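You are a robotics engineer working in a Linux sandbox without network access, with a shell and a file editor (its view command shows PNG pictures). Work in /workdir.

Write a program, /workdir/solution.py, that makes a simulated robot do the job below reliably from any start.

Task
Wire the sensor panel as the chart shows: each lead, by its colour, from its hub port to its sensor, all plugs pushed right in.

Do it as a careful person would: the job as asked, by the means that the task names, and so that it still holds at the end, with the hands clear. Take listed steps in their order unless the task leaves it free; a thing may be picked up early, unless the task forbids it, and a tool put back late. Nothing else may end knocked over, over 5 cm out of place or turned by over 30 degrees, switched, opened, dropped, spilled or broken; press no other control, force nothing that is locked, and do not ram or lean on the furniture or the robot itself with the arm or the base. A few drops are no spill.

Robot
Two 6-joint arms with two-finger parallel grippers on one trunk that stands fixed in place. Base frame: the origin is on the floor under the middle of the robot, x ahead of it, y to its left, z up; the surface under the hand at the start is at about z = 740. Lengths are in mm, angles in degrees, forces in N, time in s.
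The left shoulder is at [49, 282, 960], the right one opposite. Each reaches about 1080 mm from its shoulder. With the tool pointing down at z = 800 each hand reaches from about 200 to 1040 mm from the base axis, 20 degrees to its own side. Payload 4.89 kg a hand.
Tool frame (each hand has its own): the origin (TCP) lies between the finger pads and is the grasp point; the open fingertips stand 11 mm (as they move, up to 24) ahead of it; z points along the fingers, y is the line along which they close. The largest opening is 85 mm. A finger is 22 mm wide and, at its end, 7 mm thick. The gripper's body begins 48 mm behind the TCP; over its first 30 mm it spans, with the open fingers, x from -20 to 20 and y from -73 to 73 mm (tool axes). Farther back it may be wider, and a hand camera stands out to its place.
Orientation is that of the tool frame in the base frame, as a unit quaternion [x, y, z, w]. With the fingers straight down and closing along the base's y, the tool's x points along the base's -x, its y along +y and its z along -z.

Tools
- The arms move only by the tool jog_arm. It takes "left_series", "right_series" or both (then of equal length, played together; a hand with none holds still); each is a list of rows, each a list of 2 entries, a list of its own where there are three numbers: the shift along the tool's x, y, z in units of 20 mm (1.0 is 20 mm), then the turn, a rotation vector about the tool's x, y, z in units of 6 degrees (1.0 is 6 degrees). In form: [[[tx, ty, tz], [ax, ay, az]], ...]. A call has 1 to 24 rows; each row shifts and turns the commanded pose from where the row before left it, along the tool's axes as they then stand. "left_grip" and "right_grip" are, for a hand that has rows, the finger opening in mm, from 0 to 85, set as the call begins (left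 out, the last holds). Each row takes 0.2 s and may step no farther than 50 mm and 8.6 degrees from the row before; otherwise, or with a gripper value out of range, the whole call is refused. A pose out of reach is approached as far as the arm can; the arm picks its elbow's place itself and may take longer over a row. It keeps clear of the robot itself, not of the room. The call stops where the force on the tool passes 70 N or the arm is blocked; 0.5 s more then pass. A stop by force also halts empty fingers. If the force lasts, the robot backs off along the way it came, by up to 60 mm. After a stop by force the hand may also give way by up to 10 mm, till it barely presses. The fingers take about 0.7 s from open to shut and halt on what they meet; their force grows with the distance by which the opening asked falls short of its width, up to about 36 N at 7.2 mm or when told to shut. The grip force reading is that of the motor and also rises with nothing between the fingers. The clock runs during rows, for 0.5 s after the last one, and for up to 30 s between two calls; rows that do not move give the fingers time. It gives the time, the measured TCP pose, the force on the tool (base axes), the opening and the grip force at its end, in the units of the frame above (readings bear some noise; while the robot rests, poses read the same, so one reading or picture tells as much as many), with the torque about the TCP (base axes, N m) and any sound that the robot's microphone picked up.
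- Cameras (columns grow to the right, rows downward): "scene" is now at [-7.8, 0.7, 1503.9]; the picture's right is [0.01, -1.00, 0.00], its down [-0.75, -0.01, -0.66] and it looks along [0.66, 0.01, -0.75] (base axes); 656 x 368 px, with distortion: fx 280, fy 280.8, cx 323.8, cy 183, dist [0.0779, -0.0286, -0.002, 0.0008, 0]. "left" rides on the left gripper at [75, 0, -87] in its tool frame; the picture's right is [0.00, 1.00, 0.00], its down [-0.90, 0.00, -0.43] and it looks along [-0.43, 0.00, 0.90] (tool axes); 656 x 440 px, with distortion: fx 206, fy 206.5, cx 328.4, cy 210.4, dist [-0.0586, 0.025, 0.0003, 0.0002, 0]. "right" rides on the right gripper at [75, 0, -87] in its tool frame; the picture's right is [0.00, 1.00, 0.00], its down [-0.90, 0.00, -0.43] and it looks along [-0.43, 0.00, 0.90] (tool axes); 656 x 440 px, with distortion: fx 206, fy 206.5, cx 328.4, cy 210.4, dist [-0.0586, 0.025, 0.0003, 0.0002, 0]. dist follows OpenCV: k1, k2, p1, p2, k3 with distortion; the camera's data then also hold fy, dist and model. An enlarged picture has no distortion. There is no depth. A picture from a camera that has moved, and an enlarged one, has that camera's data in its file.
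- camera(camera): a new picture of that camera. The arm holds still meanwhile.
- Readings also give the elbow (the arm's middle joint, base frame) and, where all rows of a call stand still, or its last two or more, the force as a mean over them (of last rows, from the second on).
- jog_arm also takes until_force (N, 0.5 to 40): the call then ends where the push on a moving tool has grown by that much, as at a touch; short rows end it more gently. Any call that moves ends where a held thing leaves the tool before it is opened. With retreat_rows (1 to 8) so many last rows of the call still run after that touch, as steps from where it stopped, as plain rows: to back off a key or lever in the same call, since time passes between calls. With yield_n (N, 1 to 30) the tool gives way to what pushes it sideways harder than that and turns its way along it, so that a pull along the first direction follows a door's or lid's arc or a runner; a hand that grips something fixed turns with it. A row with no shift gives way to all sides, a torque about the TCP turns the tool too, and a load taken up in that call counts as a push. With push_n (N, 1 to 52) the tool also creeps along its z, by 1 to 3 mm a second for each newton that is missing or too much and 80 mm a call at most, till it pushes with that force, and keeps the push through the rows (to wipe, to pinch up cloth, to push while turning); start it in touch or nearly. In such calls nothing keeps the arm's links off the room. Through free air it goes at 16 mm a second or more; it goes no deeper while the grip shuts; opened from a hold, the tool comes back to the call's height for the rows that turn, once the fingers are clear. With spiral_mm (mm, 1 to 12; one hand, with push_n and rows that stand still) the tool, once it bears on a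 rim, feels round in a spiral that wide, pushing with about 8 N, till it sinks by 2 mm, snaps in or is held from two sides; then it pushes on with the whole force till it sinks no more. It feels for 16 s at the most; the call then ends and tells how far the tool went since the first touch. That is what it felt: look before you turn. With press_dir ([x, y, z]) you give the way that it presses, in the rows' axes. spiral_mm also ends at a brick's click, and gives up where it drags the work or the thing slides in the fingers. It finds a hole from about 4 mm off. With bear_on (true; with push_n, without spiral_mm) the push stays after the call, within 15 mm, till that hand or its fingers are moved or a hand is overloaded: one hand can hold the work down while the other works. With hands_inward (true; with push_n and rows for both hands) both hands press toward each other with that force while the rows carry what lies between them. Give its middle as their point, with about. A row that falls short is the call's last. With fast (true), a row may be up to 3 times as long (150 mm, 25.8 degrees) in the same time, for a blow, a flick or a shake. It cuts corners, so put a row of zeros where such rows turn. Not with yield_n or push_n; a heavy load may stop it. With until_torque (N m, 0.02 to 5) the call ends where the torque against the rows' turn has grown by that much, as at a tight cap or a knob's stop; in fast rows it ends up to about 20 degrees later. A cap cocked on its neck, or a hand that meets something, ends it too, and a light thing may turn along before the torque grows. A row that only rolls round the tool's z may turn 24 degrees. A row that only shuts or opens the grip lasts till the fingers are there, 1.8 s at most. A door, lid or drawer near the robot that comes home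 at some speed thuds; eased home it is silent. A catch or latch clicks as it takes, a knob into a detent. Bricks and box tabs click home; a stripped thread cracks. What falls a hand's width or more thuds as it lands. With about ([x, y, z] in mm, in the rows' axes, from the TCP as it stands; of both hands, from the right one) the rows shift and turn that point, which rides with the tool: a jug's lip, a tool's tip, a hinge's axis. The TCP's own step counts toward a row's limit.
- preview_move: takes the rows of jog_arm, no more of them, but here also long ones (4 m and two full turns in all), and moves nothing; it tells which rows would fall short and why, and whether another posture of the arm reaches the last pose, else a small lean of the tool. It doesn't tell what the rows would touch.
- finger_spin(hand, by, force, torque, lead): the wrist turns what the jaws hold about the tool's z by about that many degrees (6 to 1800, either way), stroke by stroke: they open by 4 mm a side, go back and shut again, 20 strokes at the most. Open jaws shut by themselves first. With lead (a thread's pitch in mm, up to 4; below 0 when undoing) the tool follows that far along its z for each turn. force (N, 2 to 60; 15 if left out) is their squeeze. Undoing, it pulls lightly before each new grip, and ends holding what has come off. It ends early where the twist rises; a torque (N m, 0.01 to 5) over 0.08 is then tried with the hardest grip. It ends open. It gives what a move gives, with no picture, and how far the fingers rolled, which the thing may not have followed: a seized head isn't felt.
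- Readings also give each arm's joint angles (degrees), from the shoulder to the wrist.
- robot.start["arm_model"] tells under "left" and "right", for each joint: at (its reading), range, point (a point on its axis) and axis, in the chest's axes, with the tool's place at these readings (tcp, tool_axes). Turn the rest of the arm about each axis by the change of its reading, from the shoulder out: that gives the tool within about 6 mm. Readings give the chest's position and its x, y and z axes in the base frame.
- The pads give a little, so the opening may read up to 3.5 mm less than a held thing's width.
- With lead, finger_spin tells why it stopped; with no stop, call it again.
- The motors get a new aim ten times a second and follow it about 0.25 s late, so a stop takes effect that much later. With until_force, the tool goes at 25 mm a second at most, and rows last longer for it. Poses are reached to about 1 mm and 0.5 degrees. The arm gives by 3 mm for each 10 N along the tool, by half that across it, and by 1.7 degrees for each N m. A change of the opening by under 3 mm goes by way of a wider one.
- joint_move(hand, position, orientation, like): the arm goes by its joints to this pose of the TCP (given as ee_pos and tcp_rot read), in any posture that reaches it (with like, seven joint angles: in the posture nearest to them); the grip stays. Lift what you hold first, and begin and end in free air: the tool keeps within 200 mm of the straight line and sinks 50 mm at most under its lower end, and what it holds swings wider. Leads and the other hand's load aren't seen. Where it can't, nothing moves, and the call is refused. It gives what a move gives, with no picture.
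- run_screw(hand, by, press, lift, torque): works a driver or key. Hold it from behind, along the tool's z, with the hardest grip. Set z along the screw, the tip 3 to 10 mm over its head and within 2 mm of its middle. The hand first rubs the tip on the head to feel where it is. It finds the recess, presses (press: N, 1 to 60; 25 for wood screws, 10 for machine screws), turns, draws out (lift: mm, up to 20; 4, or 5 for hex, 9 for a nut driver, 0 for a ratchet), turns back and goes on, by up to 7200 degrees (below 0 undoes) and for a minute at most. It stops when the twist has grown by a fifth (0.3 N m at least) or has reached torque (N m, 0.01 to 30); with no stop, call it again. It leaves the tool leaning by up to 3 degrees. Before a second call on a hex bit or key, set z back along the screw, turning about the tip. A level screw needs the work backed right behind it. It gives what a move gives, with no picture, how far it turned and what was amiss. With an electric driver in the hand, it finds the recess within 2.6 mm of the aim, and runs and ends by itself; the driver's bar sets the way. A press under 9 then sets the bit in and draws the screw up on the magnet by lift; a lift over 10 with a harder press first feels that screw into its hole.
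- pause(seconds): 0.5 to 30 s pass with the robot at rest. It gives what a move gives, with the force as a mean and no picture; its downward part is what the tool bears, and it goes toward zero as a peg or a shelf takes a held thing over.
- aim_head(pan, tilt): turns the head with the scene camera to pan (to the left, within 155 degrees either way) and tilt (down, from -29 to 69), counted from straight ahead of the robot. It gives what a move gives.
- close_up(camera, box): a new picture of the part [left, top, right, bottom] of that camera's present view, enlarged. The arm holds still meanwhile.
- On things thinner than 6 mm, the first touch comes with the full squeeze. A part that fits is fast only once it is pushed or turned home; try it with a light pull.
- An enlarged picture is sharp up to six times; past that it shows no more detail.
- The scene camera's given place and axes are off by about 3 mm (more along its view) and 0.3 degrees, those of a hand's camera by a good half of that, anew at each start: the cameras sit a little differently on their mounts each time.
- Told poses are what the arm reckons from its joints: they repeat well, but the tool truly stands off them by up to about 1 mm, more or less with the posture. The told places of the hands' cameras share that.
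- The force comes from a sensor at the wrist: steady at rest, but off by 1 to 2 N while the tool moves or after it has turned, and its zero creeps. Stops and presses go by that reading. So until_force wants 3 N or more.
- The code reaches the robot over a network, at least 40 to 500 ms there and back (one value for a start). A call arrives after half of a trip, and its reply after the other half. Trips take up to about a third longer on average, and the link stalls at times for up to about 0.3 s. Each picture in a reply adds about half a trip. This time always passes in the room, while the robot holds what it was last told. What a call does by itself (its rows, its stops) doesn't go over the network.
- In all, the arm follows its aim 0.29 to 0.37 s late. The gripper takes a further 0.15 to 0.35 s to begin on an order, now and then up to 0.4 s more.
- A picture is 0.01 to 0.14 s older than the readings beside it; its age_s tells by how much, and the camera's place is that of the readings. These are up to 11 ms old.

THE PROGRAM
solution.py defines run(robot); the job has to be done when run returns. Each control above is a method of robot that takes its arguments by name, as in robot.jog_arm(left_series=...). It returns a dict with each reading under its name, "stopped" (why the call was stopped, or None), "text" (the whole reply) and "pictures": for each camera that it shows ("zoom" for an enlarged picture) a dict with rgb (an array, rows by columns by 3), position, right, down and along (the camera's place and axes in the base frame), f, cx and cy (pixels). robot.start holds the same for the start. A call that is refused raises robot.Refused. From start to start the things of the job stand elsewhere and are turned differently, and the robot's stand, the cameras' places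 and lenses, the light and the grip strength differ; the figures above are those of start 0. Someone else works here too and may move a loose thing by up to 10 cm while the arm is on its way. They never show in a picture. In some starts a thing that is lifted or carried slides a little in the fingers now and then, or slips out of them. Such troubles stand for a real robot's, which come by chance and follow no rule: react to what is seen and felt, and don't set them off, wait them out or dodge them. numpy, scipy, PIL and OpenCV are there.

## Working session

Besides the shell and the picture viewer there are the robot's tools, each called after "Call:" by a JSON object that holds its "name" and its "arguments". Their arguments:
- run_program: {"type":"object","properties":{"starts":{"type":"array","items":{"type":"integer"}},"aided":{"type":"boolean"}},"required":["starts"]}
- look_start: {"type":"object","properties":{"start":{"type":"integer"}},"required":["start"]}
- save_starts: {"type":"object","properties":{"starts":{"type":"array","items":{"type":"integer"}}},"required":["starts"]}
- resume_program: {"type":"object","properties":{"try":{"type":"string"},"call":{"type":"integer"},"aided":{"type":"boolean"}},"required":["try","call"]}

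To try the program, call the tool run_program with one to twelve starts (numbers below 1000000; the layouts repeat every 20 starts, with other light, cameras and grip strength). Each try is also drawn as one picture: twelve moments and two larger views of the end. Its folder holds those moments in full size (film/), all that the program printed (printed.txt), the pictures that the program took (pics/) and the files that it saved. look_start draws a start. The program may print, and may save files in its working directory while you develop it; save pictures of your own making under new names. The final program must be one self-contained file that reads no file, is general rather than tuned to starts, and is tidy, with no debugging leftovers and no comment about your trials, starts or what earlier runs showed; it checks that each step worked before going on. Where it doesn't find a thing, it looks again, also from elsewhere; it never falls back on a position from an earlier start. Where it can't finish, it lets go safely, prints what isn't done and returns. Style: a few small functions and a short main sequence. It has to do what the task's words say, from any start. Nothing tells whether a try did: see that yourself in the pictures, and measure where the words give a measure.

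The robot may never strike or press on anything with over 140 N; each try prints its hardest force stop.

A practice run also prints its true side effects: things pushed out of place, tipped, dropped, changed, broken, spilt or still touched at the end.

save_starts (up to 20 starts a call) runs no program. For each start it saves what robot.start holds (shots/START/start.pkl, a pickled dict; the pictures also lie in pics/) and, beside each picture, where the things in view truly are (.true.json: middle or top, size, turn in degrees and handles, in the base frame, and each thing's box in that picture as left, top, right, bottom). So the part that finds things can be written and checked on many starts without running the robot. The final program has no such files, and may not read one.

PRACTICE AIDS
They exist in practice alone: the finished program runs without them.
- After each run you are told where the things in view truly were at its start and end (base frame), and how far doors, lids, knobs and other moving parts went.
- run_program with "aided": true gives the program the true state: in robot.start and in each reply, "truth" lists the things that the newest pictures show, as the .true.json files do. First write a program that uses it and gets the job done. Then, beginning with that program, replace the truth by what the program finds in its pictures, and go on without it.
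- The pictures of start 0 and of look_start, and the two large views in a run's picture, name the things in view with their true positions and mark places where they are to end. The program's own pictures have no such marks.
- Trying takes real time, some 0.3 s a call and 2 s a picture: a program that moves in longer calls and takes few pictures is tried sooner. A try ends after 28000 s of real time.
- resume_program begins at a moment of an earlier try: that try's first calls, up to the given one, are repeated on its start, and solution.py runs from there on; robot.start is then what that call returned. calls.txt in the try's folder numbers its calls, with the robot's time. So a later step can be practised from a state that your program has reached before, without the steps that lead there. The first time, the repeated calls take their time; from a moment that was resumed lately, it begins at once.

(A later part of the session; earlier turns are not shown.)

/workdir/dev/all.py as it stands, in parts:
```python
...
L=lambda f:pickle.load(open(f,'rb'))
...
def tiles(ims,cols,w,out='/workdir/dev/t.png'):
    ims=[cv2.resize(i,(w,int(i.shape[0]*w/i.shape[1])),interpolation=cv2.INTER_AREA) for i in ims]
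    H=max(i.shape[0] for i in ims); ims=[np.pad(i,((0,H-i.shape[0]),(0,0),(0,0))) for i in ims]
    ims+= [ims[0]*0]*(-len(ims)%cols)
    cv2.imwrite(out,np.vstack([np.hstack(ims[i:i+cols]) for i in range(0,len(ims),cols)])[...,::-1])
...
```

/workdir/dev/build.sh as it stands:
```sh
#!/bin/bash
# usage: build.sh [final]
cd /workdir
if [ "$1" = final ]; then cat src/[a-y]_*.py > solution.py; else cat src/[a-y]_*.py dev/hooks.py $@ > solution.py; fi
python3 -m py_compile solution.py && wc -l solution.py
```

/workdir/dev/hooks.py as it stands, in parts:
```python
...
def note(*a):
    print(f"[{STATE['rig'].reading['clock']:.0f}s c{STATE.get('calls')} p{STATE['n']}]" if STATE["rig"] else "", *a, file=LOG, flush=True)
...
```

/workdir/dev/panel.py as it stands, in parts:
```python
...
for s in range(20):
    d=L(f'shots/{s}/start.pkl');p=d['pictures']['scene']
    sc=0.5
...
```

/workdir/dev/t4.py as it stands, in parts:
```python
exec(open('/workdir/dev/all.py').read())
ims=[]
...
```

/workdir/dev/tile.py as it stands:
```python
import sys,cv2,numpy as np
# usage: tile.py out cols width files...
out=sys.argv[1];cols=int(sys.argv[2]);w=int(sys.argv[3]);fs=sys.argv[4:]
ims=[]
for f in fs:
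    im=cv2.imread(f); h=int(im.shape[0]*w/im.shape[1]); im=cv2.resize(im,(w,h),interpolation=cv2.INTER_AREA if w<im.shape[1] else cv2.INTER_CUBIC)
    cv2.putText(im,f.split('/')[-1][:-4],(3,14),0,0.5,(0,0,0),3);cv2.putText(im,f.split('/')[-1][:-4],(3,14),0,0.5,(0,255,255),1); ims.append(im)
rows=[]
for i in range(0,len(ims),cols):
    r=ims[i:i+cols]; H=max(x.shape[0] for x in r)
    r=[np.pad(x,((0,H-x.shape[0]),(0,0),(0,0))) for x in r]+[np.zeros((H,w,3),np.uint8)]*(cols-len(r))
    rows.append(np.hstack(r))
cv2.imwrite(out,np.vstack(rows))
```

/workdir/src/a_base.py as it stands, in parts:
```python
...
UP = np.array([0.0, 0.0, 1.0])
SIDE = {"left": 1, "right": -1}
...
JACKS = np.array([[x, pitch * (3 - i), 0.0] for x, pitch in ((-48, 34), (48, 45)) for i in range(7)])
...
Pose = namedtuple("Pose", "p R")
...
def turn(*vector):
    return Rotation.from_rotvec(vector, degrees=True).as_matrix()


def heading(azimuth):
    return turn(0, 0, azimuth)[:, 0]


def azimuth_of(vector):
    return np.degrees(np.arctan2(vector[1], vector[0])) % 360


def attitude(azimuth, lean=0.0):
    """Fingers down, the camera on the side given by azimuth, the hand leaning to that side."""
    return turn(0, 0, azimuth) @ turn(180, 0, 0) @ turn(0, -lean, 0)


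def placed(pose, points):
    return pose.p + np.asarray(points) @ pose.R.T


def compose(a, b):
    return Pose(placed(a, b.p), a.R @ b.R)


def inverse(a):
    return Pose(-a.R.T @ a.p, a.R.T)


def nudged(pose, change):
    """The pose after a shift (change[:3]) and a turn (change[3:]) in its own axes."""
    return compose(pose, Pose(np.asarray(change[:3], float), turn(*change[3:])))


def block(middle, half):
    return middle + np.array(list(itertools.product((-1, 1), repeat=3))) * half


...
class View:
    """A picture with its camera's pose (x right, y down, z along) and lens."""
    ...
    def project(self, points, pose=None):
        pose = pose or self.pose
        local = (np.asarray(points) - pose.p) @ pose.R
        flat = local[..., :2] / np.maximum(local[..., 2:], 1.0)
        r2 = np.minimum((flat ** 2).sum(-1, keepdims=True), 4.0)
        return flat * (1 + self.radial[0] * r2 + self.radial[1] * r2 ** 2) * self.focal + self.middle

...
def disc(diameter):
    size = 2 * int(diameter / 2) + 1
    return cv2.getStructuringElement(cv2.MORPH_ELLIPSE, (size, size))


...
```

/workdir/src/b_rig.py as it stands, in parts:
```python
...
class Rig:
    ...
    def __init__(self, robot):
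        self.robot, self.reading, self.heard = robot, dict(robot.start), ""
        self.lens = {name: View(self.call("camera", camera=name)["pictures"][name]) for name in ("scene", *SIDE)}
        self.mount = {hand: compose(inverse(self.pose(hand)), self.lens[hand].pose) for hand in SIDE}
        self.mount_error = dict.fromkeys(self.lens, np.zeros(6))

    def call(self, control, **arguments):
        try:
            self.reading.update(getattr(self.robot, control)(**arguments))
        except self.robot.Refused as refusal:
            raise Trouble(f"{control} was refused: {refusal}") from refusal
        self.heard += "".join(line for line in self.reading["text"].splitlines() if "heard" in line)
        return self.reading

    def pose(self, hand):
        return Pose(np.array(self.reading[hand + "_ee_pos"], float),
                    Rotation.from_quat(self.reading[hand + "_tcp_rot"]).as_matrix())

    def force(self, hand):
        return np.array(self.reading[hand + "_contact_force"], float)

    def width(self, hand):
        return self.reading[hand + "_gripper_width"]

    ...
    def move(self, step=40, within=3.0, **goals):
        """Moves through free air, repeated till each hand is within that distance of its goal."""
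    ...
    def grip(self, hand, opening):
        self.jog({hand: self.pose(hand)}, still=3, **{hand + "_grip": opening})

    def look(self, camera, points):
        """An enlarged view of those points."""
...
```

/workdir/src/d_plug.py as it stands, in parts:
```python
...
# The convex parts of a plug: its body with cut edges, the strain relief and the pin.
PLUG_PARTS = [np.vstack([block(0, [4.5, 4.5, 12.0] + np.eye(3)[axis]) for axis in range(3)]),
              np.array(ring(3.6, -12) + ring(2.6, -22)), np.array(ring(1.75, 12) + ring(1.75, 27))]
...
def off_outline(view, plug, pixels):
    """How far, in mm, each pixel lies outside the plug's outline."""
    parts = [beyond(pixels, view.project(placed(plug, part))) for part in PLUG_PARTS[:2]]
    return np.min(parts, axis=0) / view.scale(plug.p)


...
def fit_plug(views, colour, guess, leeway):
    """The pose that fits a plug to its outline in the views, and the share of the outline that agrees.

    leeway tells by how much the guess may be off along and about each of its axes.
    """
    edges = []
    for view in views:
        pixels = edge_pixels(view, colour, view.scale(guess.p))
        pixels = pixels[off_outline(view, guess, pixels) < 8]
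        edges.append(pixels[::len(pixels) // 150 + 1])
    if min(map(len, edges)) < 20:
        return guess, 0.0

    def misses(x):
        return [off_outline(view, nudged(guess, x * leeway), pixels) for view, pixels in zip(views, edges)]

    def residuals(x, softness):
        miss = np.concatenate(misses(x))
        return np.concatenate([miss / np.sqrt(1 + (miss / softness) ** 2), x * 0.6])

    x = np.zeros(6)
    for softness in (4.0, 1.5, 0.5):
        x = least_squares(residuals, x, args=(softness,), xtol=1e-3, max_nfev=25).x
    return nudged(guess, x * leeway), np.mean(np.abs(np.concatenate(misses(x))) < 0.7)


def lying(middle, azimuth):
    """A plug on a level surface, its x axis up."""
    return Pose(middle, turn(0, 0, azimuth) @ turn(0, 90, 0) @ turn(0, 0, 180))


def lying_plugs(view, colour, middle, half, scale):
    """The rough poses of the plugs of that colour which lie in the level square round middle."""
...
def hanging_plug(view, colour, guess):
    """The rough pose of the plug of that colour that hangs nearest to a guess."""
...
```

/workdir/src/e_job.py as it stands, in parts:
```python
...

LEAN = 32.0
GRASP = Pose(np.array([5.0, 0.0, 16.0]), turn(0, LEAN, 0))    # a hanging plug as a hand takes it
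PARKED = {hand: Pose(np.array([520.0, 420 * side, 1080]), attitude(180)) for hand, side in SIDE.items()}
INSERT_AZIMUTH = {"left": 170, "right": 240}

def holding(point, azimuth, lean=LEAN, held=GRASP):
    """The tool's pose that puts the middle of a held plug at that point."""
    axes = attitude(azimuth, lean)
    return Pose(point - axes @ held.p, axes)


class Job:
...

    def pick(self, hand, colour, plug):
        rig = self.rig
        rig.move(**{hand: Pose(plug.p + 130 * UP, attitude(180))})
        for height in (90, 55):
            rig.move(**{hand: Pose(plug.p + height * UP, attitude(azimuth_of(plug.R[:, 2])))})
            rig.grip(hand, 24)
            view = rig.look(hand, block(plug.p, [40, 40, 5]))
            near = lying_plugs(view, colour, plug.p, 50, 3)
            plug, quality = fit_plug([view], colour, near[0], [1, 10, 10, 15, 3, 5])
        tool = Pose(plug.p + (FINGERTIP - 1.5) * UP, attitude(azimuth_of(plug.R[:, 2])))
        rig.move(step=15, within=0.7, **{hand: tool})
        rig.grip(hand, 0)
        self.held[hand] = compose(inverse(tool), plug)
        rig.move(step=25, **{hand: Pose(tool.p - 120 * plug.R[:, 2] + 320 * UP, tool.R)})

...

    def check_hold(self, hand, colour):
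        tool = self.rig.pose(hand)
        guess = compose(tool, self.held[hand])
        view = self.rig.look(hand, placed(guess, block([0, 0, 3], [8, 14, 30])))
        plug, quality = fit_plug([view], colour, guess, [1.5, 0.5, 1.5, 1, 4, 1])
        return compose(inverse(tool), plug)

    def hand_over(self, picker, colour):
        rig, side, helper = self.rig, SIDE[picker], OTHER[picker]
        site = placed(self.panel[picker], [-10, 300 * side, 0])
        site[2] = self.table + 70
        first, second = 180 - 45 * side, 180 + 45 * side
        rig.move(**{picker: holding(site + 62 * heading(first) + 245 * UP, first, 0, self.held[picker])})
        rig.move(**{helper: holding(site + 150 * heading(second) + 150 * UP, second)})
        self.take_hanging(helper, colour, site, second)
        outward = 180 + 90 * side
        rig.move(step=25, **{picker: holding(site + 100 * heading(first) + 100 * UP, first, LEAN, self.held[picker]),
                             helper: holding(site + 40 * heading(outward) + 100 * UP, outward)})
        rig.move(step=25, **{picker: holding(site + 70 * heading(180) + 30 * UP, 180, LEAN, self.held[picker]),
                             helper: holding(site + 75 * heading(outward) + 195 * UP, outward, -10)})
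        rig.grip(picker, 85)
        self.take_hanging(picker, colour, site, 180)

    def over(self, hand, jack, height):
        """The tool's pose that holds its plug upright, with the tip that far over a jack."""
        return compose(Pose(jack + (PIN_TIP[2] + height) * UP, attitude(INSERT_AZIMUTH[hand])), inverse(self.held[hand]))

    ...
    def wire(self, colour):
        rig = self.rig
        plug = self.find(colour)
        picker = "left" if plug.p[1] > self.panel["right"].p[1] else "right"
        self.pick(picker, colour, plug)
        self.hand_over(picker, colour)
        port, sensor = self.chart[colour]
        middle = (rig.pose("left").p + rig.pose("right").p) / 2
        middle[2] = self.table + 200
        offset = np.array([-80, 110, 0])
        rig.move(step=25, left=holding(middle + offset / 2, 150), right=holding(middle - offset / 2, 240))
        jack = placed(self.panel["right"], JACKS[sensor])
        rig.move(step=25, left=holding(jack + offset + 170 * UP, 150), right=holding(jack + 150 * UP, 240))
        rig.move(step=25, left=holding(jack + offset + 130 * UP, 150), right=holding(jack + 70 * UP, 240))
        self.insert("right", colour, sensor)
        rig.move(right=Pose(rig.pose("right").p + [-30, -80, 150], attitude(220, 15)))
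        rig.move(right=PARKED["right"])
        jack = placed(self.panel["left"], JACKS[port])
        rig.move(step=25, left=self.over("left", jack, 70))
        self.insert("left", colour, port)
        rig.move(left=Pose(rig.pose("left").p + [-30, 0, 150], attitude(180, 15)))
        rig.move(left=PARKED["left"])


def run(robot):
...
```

```bash
cd /workdir && cat >> dev/all.py <<'E'
def LV(path):
    d=L(path+'.pkl');v=View.__new__(View);v.rgb=np.ascontiguousarray(cv2.imread(path+'.png')[...,::-1])
    v.pose=Pose(*d['pose']);v.focal=d['focal'];v.middle=d['middle'];v.radial=(0,0);v.truth=d['truth'];v.tool=Pose(*d['tool']) if d['tool'] else None;v.name=path.split('/')[-1]
    return v
E
python3 - <<'E'
exec(open('/workdir/dev/all.py').read())
ims=[]
for n in(1,2):
    v=LV(f'runs/014_start0/v00{n}_left')
    x,z=np.meshgrid(np.arange(-160,160,.5),np.arange(330,-40,-.5))
    uv=v.project(np.stack([620+x,-150+0*x,1000+z],-1)).astype(np.float32)
    im=cv2.remap(v.rgb,uv,None,cv2.INTER_CUBIC);im=(255*(im/255.)**.55).astype(np.uint8)
    for a in range(-150,151,50): cv2.line(im,((a+160)*2,0),((a+160)*2,740),(255,255,0),1);cv2.putText(im,str(a),((a+160)*2,730),0,.45,(255,0,0))
    for a in range(0,330,50): cv2.line(im,(0,(330-a)*2),(640,(330-a)*2),(255,255,0),1);cv2.putText(im,str(a),(0,(330-a)*2),0,.45,(255,0,0))
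    ims.append(im)
tiles(ims,2,640)
E
```

```text
(no output)
```

View /workdir/dev/t.png

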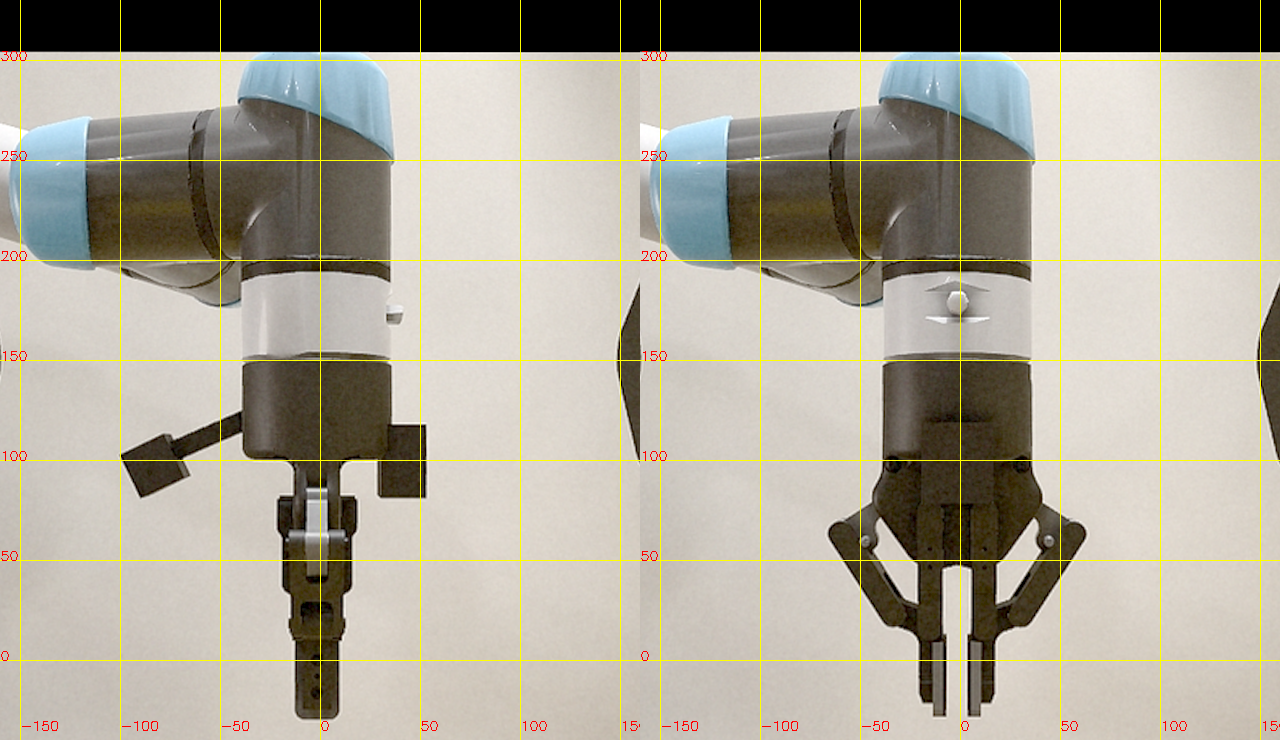

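```bash
cd /workdir
python3 - <<'E'
s=open('src/d_plug.py').read()
s=s.replace('''    def misses(x):
        return [off_outline(view, nudged(guess, x * leeway), pixels) for view, pixels in zip(views, edges)]

    def residuals(x, softness):
        miss = np.concatenate(misses(x))
''','''    def misses(x):
        plug, blur = nudged(guess, x[:6] * leeway), 0.2 * x[6]
        return np.concatenate([off_outline(view, plug, pixels) for view, pixels in zip(views, edges)]) - blur

    def residuals(x, softness):
        miss = misses(x)
''')
s=s.replace("x = np.zeros(6)","x = np.zeros(7)")
s=s.replace("return nudged(guess, x * leeway), np.mean(np.abs(np.concatenate(misses(x))) < 0.7)","return nudged(guess, x[:6] * leeway), np.mean(np.abs(misses(x)) < 0.7)")
s=s.replace("[4.5, 4.5, 12.0] + np.eye(3)[axis]","[4.3, 4.3, 11.8] + 1.2 * np.eye(3)[axis]")
open('src/d_plug.py','w').write(s)

s=open('src/e_job.py').read()
s=s.replace('''LEAN = 32.0
GRASP = Pose(np.array([5.0, 0.0, 16.0]), turn(0, LEAN, 0))    # a hanging plug as a hand takes it
''','''LEAN = 42.0
GRASP = Pose(np.array([0.0, 0.0, 19.0]), turn(0, LEAN, 0))    # a hanging plug as a hand takes it
TABLE_GRASP = Pose(np.array([-5.5, 0.0, 23.7]), turn(0, LEAN, 0))
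''')
a=s.index("    def pick(");b=s.index("    def check_hold")
s=s[:a]+'''    def take(self, hand, colour, plug, grasp, views, leeway):
        """Closes in on a plug along its x axis, looking on the way, and grips it."""
        rig, axes = self.rig, plug.R
        for distance in (35, 0):
            plug, quality = fit_plug(views, colour, Pose(plug.p, axes), leeway)
            across = np.cross(plug.R[:, 2], axes[:, 0])
            across /= np.linalg.norm(across)
            aim = np.stack([np.cross(across, plug.R[:, 2]), across, plug.R[:, 2]], axis=1)
            rig.move(step=15, within=0.5, **{hand: compose(Pose(plug.p + distance * axes[:, 0], aim), inverse(grasp))})
            if distance:
                rig.grip(hand, 24 if grasp is TABLE_GRASP else 34)
            views = [views[-1], rig.look(hand, placed(plug, block(0, [8, 18, 32])))]
        plug, quality = fit_plug(views, colour, Pose(plug.p, axes), leeway)
        seen = compose(inverse(rig.pose(hand)), plug)
        rig.grip(hand, 0)
        note("width", rig.width(hand), rig.force(hand))
        self.held[hand] = Pose(seen.p * [1, 0, 1], turn(0, np.degrees(np.arctan2(seen.R[0, 2], seen.R[2, 2])), 0))
        self.check_hold(hand, colour)

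    def pick(self, hand, colour, plug):
        rig = self.rig
        rig.move(**{hand: Pose(plug.p + 150 * UP, attitude(180))})
        rig.move(**{hand: compose(Pose(plug.p + 80 * UP, plug.R), inverse(TABLE_GRASP))})
        rig.grip(hand, 85)
        view = rig.look(hand, block(plug.p, [40, 40, 5]))
        plug = lying_plugs(view, colour, plug.p, 50, 3)[0]
        self.take(hand, colour, plug, TABLE_GRASP, [view], [1.5, 10, 10, 15, 1.5, 3])
        tool = rig.pose(hand)
        rig.move(step=15, **{hand: Pose(tool.p + 40 * UP, tool.R)})
        rig.move(step=25, **{hand: holding(plug.p - 100 * plug.R[:, 2] + 290 * UP, azimuth_of(plug.R[:, 2]), -15)})

    def take_hanging(self, hand, colour, point, azimuth):
        rig = self.rig
        rig.move(**{hand: holding(point + 90 * heading(azimuth) + 20 * UP, azimuth)})
        rig.grip(hand, 85)
        rig.call("pause", seconds=3)
        view = rig.look(hand, block(point, 55))
        plug = hanging_plug(view, colour, Pose(point, attitude(azimuth)))
        self.take(hand, colour, plug, GRASP, [view], [10, 10, 10, 3, 3, 8])

'''+s[b:]
a=s.index("        rig.move(**{picker: holding(site + 62");b=s.index("    def over(")
s=s[:a]+'''        rig.move(step=25, **{picker: holding(site + 75 * heading(first) + 215 * UP, first, -15, self.held[picker])})
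        self.check_hold(picker, colour)
        rig.move(**{helper: holding(site + 150 * heading(second) + 150 * UP, second)})
        self.take_hanging(helper, colour, site, second)

'''+s[b:]
s=s.replace("site = placed(self.panel[picker], [-10, 300 * side, 0])","site = placed(self.panel[picker], [-30, 300 * side, 0])")
s=s.replace('''        rig.move(left=PARKED["left"])
''','''        rig.move(left=PARKED["left"])
        rig.look("scene", block(self.panel["left"].p + 40 * UP, [90, 180, 40]))
''')
open('src/e_job.py','w').write(s)
E
dev/build.sh
```

```text
639 solution.py
```

Call:
{"name": "run_program", "arguments": {"starts": [0], "aided": true}}

```text
start 0: the program ran to its end; ended at 84 s after 60 calls; force stops 0; side effects: sw yellow lead a is still touched; sw yellow lead b is still touched; picture: runs/015_start0/film.png
truly, at the start (base frame, mm): blue sensor lead middle [625.0, 179.0, 742.0]; blue sensor plug middle [486.0, 180.0, 745.0], turned 90.0 degrees; blue sensor plug middle [765.0, 179.0, 745.0], turned -90.0 degrees; yellow sensor lead middle [631.0, -279.0, 742.0]; yellow sensor plug middle [491.0, -273.0, 745.0], turned 87.0 degrees; yellow sensor plug middle [770.0, -286.0, 745.0], turned -93.0 degrees; white sensor lead middle [631.0, 138.0, 742.0]; white sensor plug middle [492.0, 147.0, 745.0], turned 86.0 degrees; white sensor plug middle [770.0, 129.0, 745.0], turned -94.0 degrees; red sensor lead middle [657.0, -414.0, 742.0]; red sensor plug middle [523.0, -376.0, 745.0], turned 74.0 degrees; red sensor plug middle [792.0, -451.0, 745.0], turned -106.0 degrees; purple sensor lead middle [728.0, 245.0, 742.0]; purple sensor plug middle [593.0, 212.0, 745.0], turned 104.0 degrees; purple sensor plug middle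 [864.0, 278.0, 745.0], turned -76.0 degrees; green sensor lead middle [694.0, -357.0, 742.0]
truly, at the end (base frame, mm): blue sensor lead middle [625.0, 179.0, 742.0]; blue sensor plug middle [486.0, 180.0, 745.0], turned 90.0 degrees; blue sensor plug middle [765.0, 179.0, 745.0], turned -90.0 degrees; yellow sensor lead middle [578.0, -379.0, 999.0]; yellow sensor plug middle [603.0, -439.0, 943.0], turned 149.0 degrees; yellow sensor plug middle [528.0, -355.0, 928.0], turned -41.0 degrees; white sensor lead middle [631.0, 138.0, 742.0]; white sensor plug middle [492.0, 147.0, 745.0], turned 86.0 degrees; white sensor plug middle [770.0, 129.0, 745.0], turned -94.0 degrees; red sensor lead middle [657.0, -414.0, 742.0]; red sensor plug middle [523.0, -376.0, 745.0], turned 74.0 degrees; red sensor plug middle [792.0, -451.0, 745.0], turned -106.0 degrees; purple sensor lead middle [728.0, 245.0, 742.0]; purple sensor plug middle [593.0, 212.0, 745.0], turned 104.0 degrees; purple sensor plug middle [864.0, 278.0, 745.0], turned -76.0 degrees; green sensor lead middle [694.0, -357.0, 742.0]
EXC ^^^^^^^^^^^^^^^^^^^^^^^^^^^^^^^^^^^^^^^^^^^^^
  File "solution.py", line 196, in move
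    raise Trouble(stopped or "a hand cannot get where it is to go")
<run_path>.Trouble: stopped in row 8 (right hand): the arm was blocked (forearm on something outside); the commanded pose is now the measured one
```

```bash
cd /workdir && grep -v '^  File\|^    ' runs/015_start0/log.txt | cut -c1-330 | head -64
```

```text
[0s c3 p0] > survey
[34s c24 p10] > wire yellow
[34s c24 p10] > find yellow
[34s c26 p12] > pick right yellow
[40s c30 p13] > take right yellow
[40s c30 p13] fit v013_right yellow q0.95 at [ 494.3 -273.7  745.3] moved [-0.1 -0.   2.5] tilt 89.9 tool [-65.6  -1.3  75.6] phi 41.9 err [ 0.8 -0.6  0.3] true tilt 90 yaw 87.0
[45s c34 p14] fit v014_right yellow q0.96 at [ 494.2 -273.7  745.2] moved [-0.1 -0.   0.1] tilt 90.0 tool [-31.   -0.1  47.5] phi 42.4 err [ 0.7 -0.6  0.2] true tilt 90 yaw 87.0
[49s c38 p15] fit v015_right yellow q0.94 at [ 494.2 -273.8  744.9] moved [-0.3 -0.  -0. ] tilt 89.9 tool [-5.8  0.6 24.3] phi 41.8 err [ 0.7 -0.7 -0.1] true tilt 90 yaw 87.0
[51s c39 p15] width 10.9 [ 0.4 -0.9  0.2]
[51s c39 p15] > check_hold right yellow
[51s c40 p16] fit v016_right yellow q0.57 at [ 494.2 -274.3  744.8] moved [-0.1  0.  -0. ] tilt 90.3 tool [-5.9  0.  24.4] phi 42.2 err [ 0.7 -0.2 -1.1] true tilt 90 yaw 87.0
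[56s c42 p16] > hand_over right yellow
[58s c43 p16] > check_hold right yellow
[58s c44 p17] fit v017_right yellow q0.74 at [ 544.2 -432.3 1024.7] moved [ 0.3 -0.6  0.9] tilt 57.4 tool [-5.  -0.6 24.8] phi 42.4 err [ 0.7 -0.7 -0.7] true tilt 57 yaw 135.0
[63s c45 p17] > take_hanging left yellow 135
[69s c49 p18] > take left yellow
[69s c49 p18] fit v018_left yellow q0.95 at [ 591.9 -392.8  803. ] moved [1.6 0.2 2.6] tilt 1.0 tool [-53.8 -15.6 103.1] phi 42.6 err [ 1.9 -1.9 -0.5] true tilt 3 yaw -55.0
[74s c53 p19] fit v019_left yellow q0.95 at [ 589.1 -390.1  803.9] moved [ 3.9 -0.  -0.9] tilt 3.4 tool [-23.4  -0.1  39.1] phi 44.8 err [-1.   1.   0.4] true tilt 3 yaw -55.0
[78s c57 p20] fit v020_left yellow q0.96 at [ 589.3 -390.1  804. ] moved [-0.1  0.1 -0.1] tilt 1.1 tool [ 0.2 -1.1 19.3] phi 39.9 err [-0.7  0.9  0.5] true tilt 3 yaw -55.0
[80s c58 p20] width 11.5 [ 2.2 -0.9  3.5]
[80s c58 p20] > check_hold left yellow
[80s c59 p21] fit v021_left yellow q0.59 at [ 590.3 -389.7  803.6] moved [-0.4  0.   0.4] tilt 2.2 tool [ 0.1  0.  19.8] phi 40.9 err [0.2 0.3 0.1] true tilt 3 yaw -55.0
[84s c60 p21]    jog_arm stopped in row 8 (right hand): the arm was blocked (forearm on something outside); the commanded pose is now the measured one ['the right forearm leant on something, up to 35 N', 'stops so far: 1', 'stopped in row 8 (right hand): the arm was blocked (forearm on something outside); the commanded pose is n
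[84s c60 p21] Traceback (most recent call last):
<run_path>.Trouble: stopped in row 8 (right hand): the arm was blocked (forearm on something outside); the commanded pose is now the measured one

[84s c60 p21] end 6 s cpu
```

```bash
cd /workdir && python3 dev/tile.py dev/t.png 3 460 runs/015_start0/f01[579]*.jpg runs/015_start0/f02[01]*.jpg runs/015_start0/film/11*.png; grep forearm runs/015_start0/log.txt | head -1
```

```text
[84s c60 p21]    jog_arm stopped in row 8 (right hand): the arm was blocked (forearm on something outside); the commanded pose is now the measured one ['the right forearm leant on something, up to 35 N', 'stops so far: 1', 'stopped in row 8 (right hand): the arm was blocked (forearm on something outside); the commanded pose is now the measured one']
```

View /workdir/dev/t.png

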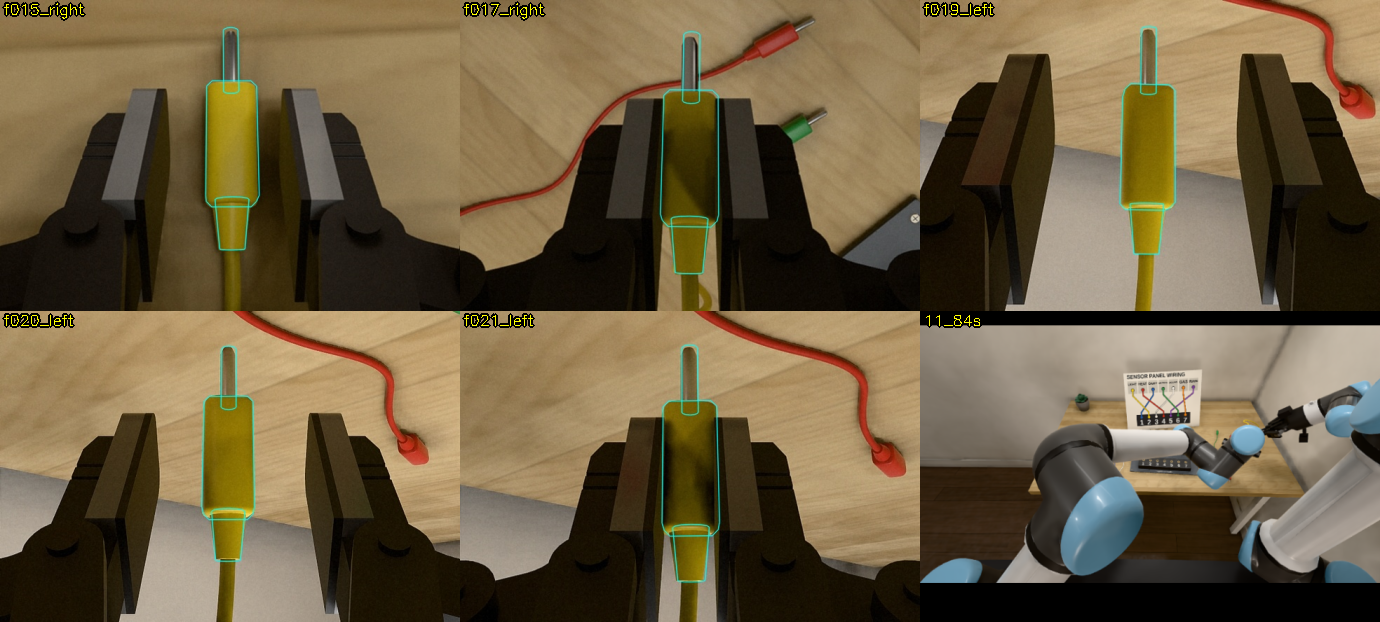

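```bash
cd /workdir && cat > dev/t5.py <<'E'
exec(open('/workdir/dev/all.py').read())
ims=[]
for s in range(20):
    st=L(f'shots/{s}/start.pkl');v=View(st['pictures']['scene'])
    x,y=np.meshgrid(np.arange(1100,100,-4.),np.arange(-300,-1300,-4.),indexing='ij')
    im=cv2.remap(v.rgb,v.project(np.stack([x,y,0*x],-1)).astype(np.float32),None,cv2.INTER_CUBIC);im=(255*(im/255.)**.6).astype(np.uint8)
    for a in(-700,-800,-900,-1000): cv2.line(im,((-300-a)//4,0),((-300-a)//4,250),(255,255,0) if a==-800 else (0,160,255),1)
    cv2.putText(im,str(s),(3,14),0,.5,(255,0,0),2)
    ims.append(im)
tiles(ims,5,270)
E
python3 dev/t5.py
```

```text
(no output)
```

View /workdir/dev/t.png

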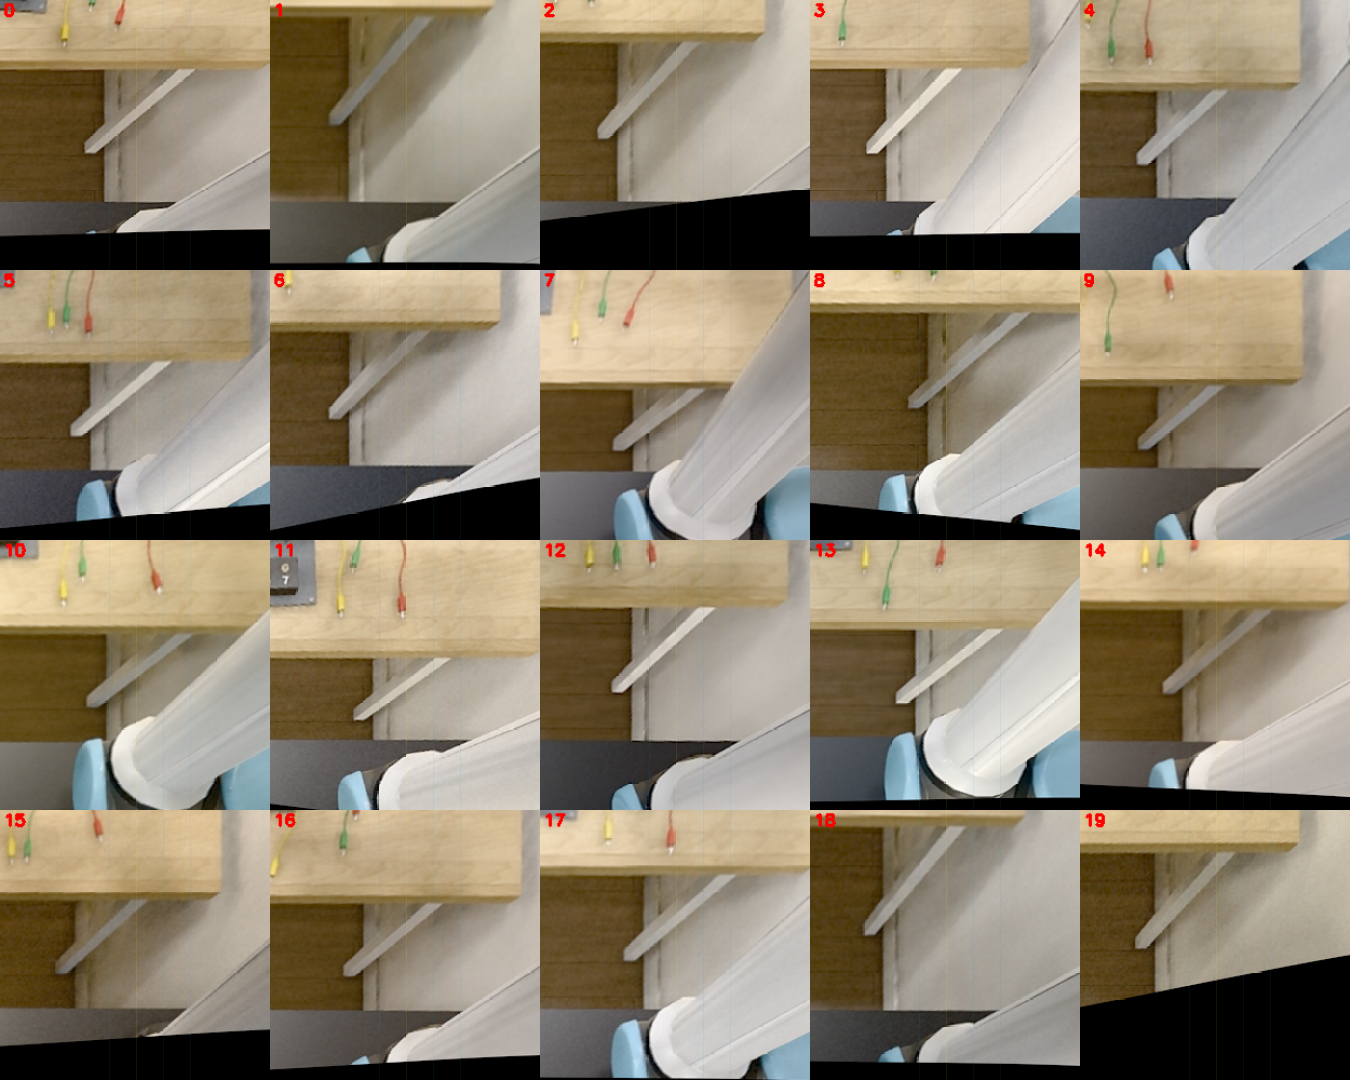

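```bash
cd /workdir && cat > dev/kin.py <<'E'
exec(open('/workdir/dev/all.py').read())
AM=L('/workdir/shots/0/start.pkl')['arm_model']
def fk(hand,q):
    m=AM[hand];T=Pose(np.array([0,0,960.]),np.eye(3));pts=[];axes=[]
    for i in range(7):
        p=np.array(m['point'][i]);a=np.array(m['axis'][i])
        pts.append(placed(T,p));axes.append(T.R@a)
        R=turn(*(a*(q[i]-m['at'][i])));T=compose(T,Pose(p-R@p,R))
    return compose(T,Pose(np.array(m['tcp']),np.array(m['tool_axes']).T)),np.array(pts),np.array(axes)
def ik(hand,goal,q0=None):
    q0=np.array(AM[hand]['at'] if q0 is None else q0,float);rg=np.array(AM[hand]['range']);rg[2]=[-1,1]
    def f(q):
        T=fk(hand,q)[0];return np.r_[T.p-goal.p,3*Rotation.from_matrix(T.R.T@goal.R).as_rotvec(degrees=True)]
    r=least_squares(f,np.clip(q0,rg[:,0]+.01,rg[:,1]-.01),bounds=rg.T);return r.x,np.linalg.norm(r.fun)
def miny(hand,q):
    T,p,a=fk(hand,q);return min(p[3,1]-60,p[4,1]-45,p[5,1]-55,p[6,1]-45)
WALL={0:104,1:79,2:84,3:76,4:77,5:90,6:79,7:94,8:117,9:76,10:107,11:103,12:91,13:106,14:102,15:75,16:94,17:104,18:73,19:75}
WALL={k:-300-v*1000/270-12 for k,v in WALL.items()}
E
cat > dev/t6.py <<'E'
exec(open('/workdir/dev/kin.py').read())
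q,e=ik('right',Pose(np.array([603,-439,943.])-attitude(239,36)@TABLE_GRASP.p,attitude(239,36)));print(q,e,miny('right',q),WALL[0])
PAN={}
for s in range(20):
    st=L(f'shots/{s}/start.pkl');v=View(st['pictures']['scene'])
    # panel by its dark plate
    plan=v.plan(np.array([660,0,750.]),330,1);lab=cv2.cvtColor(plan,cv2.COLOR_RGB2Lab).astype(int)
    m=((lab[...,2]<135)&(lab[...,0]<130)).astype(np.uint8);m=cv2.morphologyEx(m,cv2.MORPH_OPEN,disc(5))
    n,l,stt,c=cv2.connectedComponentsWithStats(m);k=[i for i in range(1,n) if 280<stt[i,2]<400]
    k=min(k,key=lambda i:stt[i,1]) if k else None
    py=stt[k,0]+stt[k,2]/2-330 if k else np.nan; px=stt[k,1]+330+112 if k else np.nan
    T=json.load(open(f'shots/{s}/pics/000_scene.true.json'))['things']
    out=[]
    for t in sorted([t for t in T if t['name']=='red sensor plug'],key=lambda t:t['centre'][0]):
        pl=lying(np.array(t['centre'],float),t['yaw']+90);g=compose(pl,inverse(TABLE_GRASP))
        q0=np.array(AM['right']['at']);q0[6]=(180-(t['yaw']+90)+180)%360-180
        q,e=ik('right',g,q0);out.append(f"{t['centre'][:2]} yaw {t['yaw']} clear {miny('right',q)-WALL[s]:.0f} e{e:.0f} elbow{q[3]:.0f}")
    PAN[s]=(px,py);print(s,px,py,f'wall {WALL[s]:.0f} rel {WALL[s]-py:.0f}',*out,sep=' | ')
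pickle.dump(PAN,open('dev/pan.pkl','wb'))
E
python3 dev/t6.py
```

```text
[-34.81   6.09  -1.   118.6  121.92  54.09 -94.71] 1.0272977254837546e-08 -668.9656889351534 -697.1851851851852
0 | 642 | -76.0 | wall -697 rel -621 | [523.0, -376.0] yaw 74.0 clear 114 e0 elbow92 | [792.0, -451.0] yaw -106.0 clear 147 e6 elbow109
1 | 748 | 31.5 | wall -605 rel -636 | [619.0, -286.0] yaw 80.0 clear 116 e0 elbow68 | [894.0, -333.0] yaw -100.0 clear 124 e0 elbow89
2 | 697 | 45.0 | wall -623 rel -668 | [627.0, -254.0] yaw 78.0 clear 146 e0 elbow65 | [901.0, -310.0] yaw -102.0 clear 159 e0 elbow86
3 | 692 | 43.5 | wall -593 rel -637 | [603.0, -270.0] yaw 82.0 clear 115 e0 elbow71 | [879.0, -309.0] yaw -98.0 clear 123 e0 elbow91
4 | 636 | 28.0 | wall -597 rel -625 | [450.0, -282.0] yaw 96.0 clear 135 e0 elbow100 | [727.0, -252.0] yaw -84.0 clear 131 e6 elbow118
5 | 628 | -11.0 | wall -645 rel -634 | [445.0, -313.0] yaw 91.0 clear 162 e0 elbow103 | [724.0, -306.0] yaw -89.0 clear 153 e7 elbow120
6 | 656 | 28.5 | wall -605 rel -633 | [581.0, -259.0] yaw 83.0 clear 133 e0 elbow75 | [858.0, -293.0] yaw -97.0 clear 141 e0 elbow95
7 | 580 | -15.0 | wall -660 rel -645 | [459.0, -312.0] yaw 69.0 clear 120 e0 elbow105 | [720.0, -411.0] yaw -111.0 clear 149 e0 elbow120
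8 | 700 | -121.0 | wall -745 rel -624 | [629.0, -402.0] yaw 91.0 clear 186 e0 elbow66 | [908.0, -399.0] yaw -89.0 clear 185 e1 elbow89
9 | 562 | 27.0 | wall -593 rel -620 | [516.0, -318.0] yaw 101.0 clear 123 e0 elbow89 | [789.0, -262.0] yaw -79.0 clear 112 e0 elbow108
10 | 628 | -60.0 | wall -708 rel -648 | [472.0, -441.0] yaw 106.0 clear 163 e0 elbow102 | [741.0, -366.0] yaw -74.0 clear 141 e0 elbow119
11 | 529 | -74.5 | wall -693 rel -619 | [427.0, -405.0] yaw 94.0 clear 145 e0 elbow108 | [706.0, -388.0] yaw -86.0 clear 139 e0 elbow125
12 | 682 | -16.5 | wall -649 rel -633 | [522.0, -360.0] yaw 100.0 clear 155 e0 elbow90 | [797.0, -314.0] yaw -80.0 clear 138 e0 elbow109
13 | 638 | -63.5 | wall -705 rel -641 | [508.0, -390.0] yaw 82.0 clear 132 e0 elbow94 | [784.0, -429.0] yaw -98.0 clear 160 e23 elbow111
14 | 683 | -74.0 | wall -690 rel -616 | [550.0, -372.0] yaw 83.0 clear 135 e0 elbow85 | [827.0, -407.0] yaw -97.0 clear 157 e19 elbow103
15 | 591 | 36.5 | wall -590 rel -626 | [507.0, -337.0] yaw 104.0 clear 115 e0 elbow92 | [779.0, -271.0] yaw -76.0 clear 97 e0 elbow110
16 | 661 | -31.5 | wall -660 rel -629 | [557.0, -305.0] yaw 87.0 clear 174 e0 elbow81 | [836.0, -319.0] yaw -93.0 clear 178 e13 elbow100
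17 | 645 | -70.0 | wall -697 rel -627 | [490.0, -397.0] yaw 90.0 clear 142 e0 elbow97 | [769.0, -395.0] yaw -90.0 clear 166 e37 elbow114
18 | 724 | 51.0 | wall -582 rel -633 | [633.0, -257.0] yaw 68.0 clear 85 e0 elbow68 | [892.0, -361.0] yaw -112.0 clear 108 e0 elbow87
19 | 691 | 21.5 | wall -590 rel -611 | [597.0, -292.0] yaw 90.0 clear 114 e0 elbow71 | [877.0, -291.0] yaw -90.0 clear 118 e15 elbow92
```

```bash
cd /workdir
python3 - <<'E'
s=open('src/e_job.py').read()
s=s.replace('''PARKED = {hand: Pose(np.array([520.0, 420 * side, 1080]), attitude(180)) for hand, side in SIDE.items()}
''','''PARKED = {hand: Pose(np.array([480.0, 20 + 370 * side, 1100]), attitude(180)) for hand, side in SIDE.items()}
''')
a=s.index("        middle = (rig.pose(\"left\").p");b=s.index("        jack = placed(self.panel[\"right\"], JACKS[sensor])")
s=s[:a]+'''        middle = placed(self.panel[picker], [-30, 230 * SIDE[picker], 190])
        offset = np.array([-80, 110, 0])
        rig.move(step=25, left=holding(middle + offset / 2, 145, 30), right=holding(middle - offset / 2, 230, 20))
'''+s[b:]
s=s.replace("left=holding(jack + offset + 170 * UP, 150), right=holding(jack + 150 * UP, 240)","left=holding(jack + offset + 190 * UP, 150), right=holding(jack + 180 * UP, 240)")
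s=s.replace('''        rig.move(right=Pose(rig.pose("right").p + [-30, -80, 150], attitude(220, 15)))
''','''        rig.move(right=Pose(rig.pose("right").p + [-10, -40, 180], attitude(220, 15)))
''')
open('src/e_job.py','w').write(s)
E
dev/build.sh
```

```text
638 solution.py
```

Call:
{"name": "run_program", "arguments": {"starts": [0], "aided": true}}

```text
start 0: the program ran to its end; ended at 362 s after 253 calls; force stops 0; side effects: sw green lead b is still touched; picture: runs/016_start0/film.png
truly, at the start (base frame, mm): blue sensor lead middle [625.0, 179.0, 742.0]; blue sensor plug middle [486.0, 180.0, 745.0], turned 90.0 degrees; blue sensor plug middle [765.0, 179.0, 745.0], turned -90.0 degrees; yellow sensor lead middle [631.0, -279.0, 742.0]; yellow sensor plug middle [491.0, -273.0, 745.0], turned 87.0 degrees; yellow sensor plug middle [770.0, -286.0, 745.0], turned -93.0 degrees; white sensor lead middle [631.0, 138.0, 742.0]; white sensor plug middle [492.0, 147.0, 745.0], turned 86.0 degrees; white sensor plug middle [770.0, 129.0, 745.0], turned -94.0 degrees; red sensor lead middle [657.0, -414.0, 742.0]; red sensor plug middle [523.0, -376.0, 745.0], turned 74.0 degrees; red sensor plug middle [792.0, -451.0, 745.0], turned -106.0 degrees; purple sensor lead middle [728.0, 245.0, 742.0]; purple sensor plug middle [593.0, 212.0, 745.0], turned 104.0 degrees; purple sensor plug middle [864.0, 278.0, 745.0], turned -76.0 degrees; green sensor lead middle [694.0, -357.0, 742.0]
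truly, at the end (base frame, mm): blue sensor lead middle [661.0, -6.0, 855.0]; blue sensor plug middle [602.0, 26.0, 782.0], turned 79.0 degrees; blue sensor plug middle [695.0, -37.0, 782.0], turned -125.0 degrees; yellow sensor lead middle [658.0, 37.0, 830.0]; yellow sensor plug middle [700.0, 53.0, 781.0], turned 150.0 degrees; yellow sensor plug middle [600.0, -8.0, 782.0], turned -19.0 degrees; white sensor lead middle [631.0, 138.0, 742.0]; white sensor plug middle [492.0, 147.0, 745.0], turned 86.0 degrees; white sensor plug middle [770.0, 129.0, 745.0], turned -94.0 degrees; red sensor lead middle [651.0, -25.0, 828.0]; red sensor plug middle [697.0, 8.0, 782.0], turned 151.0 degrees; red sensor plug middle [596.0, -76.0, 782.0], turned -19.0 degrees; purple sensor lead middle [728.0, 245.0, 742.0]; purple sensor plug middle [593.0, 212.0, 745.0], turned 104.0 degrees; purple sensor plug middle [864.0, 278.0, 745.0], turned -76.0 degrees; green sensor lead middle [617.0, -154.0, 909.0]
EXC ^^^^^^^^^^^^^^^^^^^^^^^^^^^^^^^^^^^^^^^^^^^^^^^^^^^^^^^^^^^^^^^^^^^
  File "solution.py", line 196, in move
    raise Trouble(stopped or "a hand cannot get where it is to go")
<run_path>.Trouble: stopped in row 7 (right hand): the held thing left the tool; the commanded pose is now the measured one
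```

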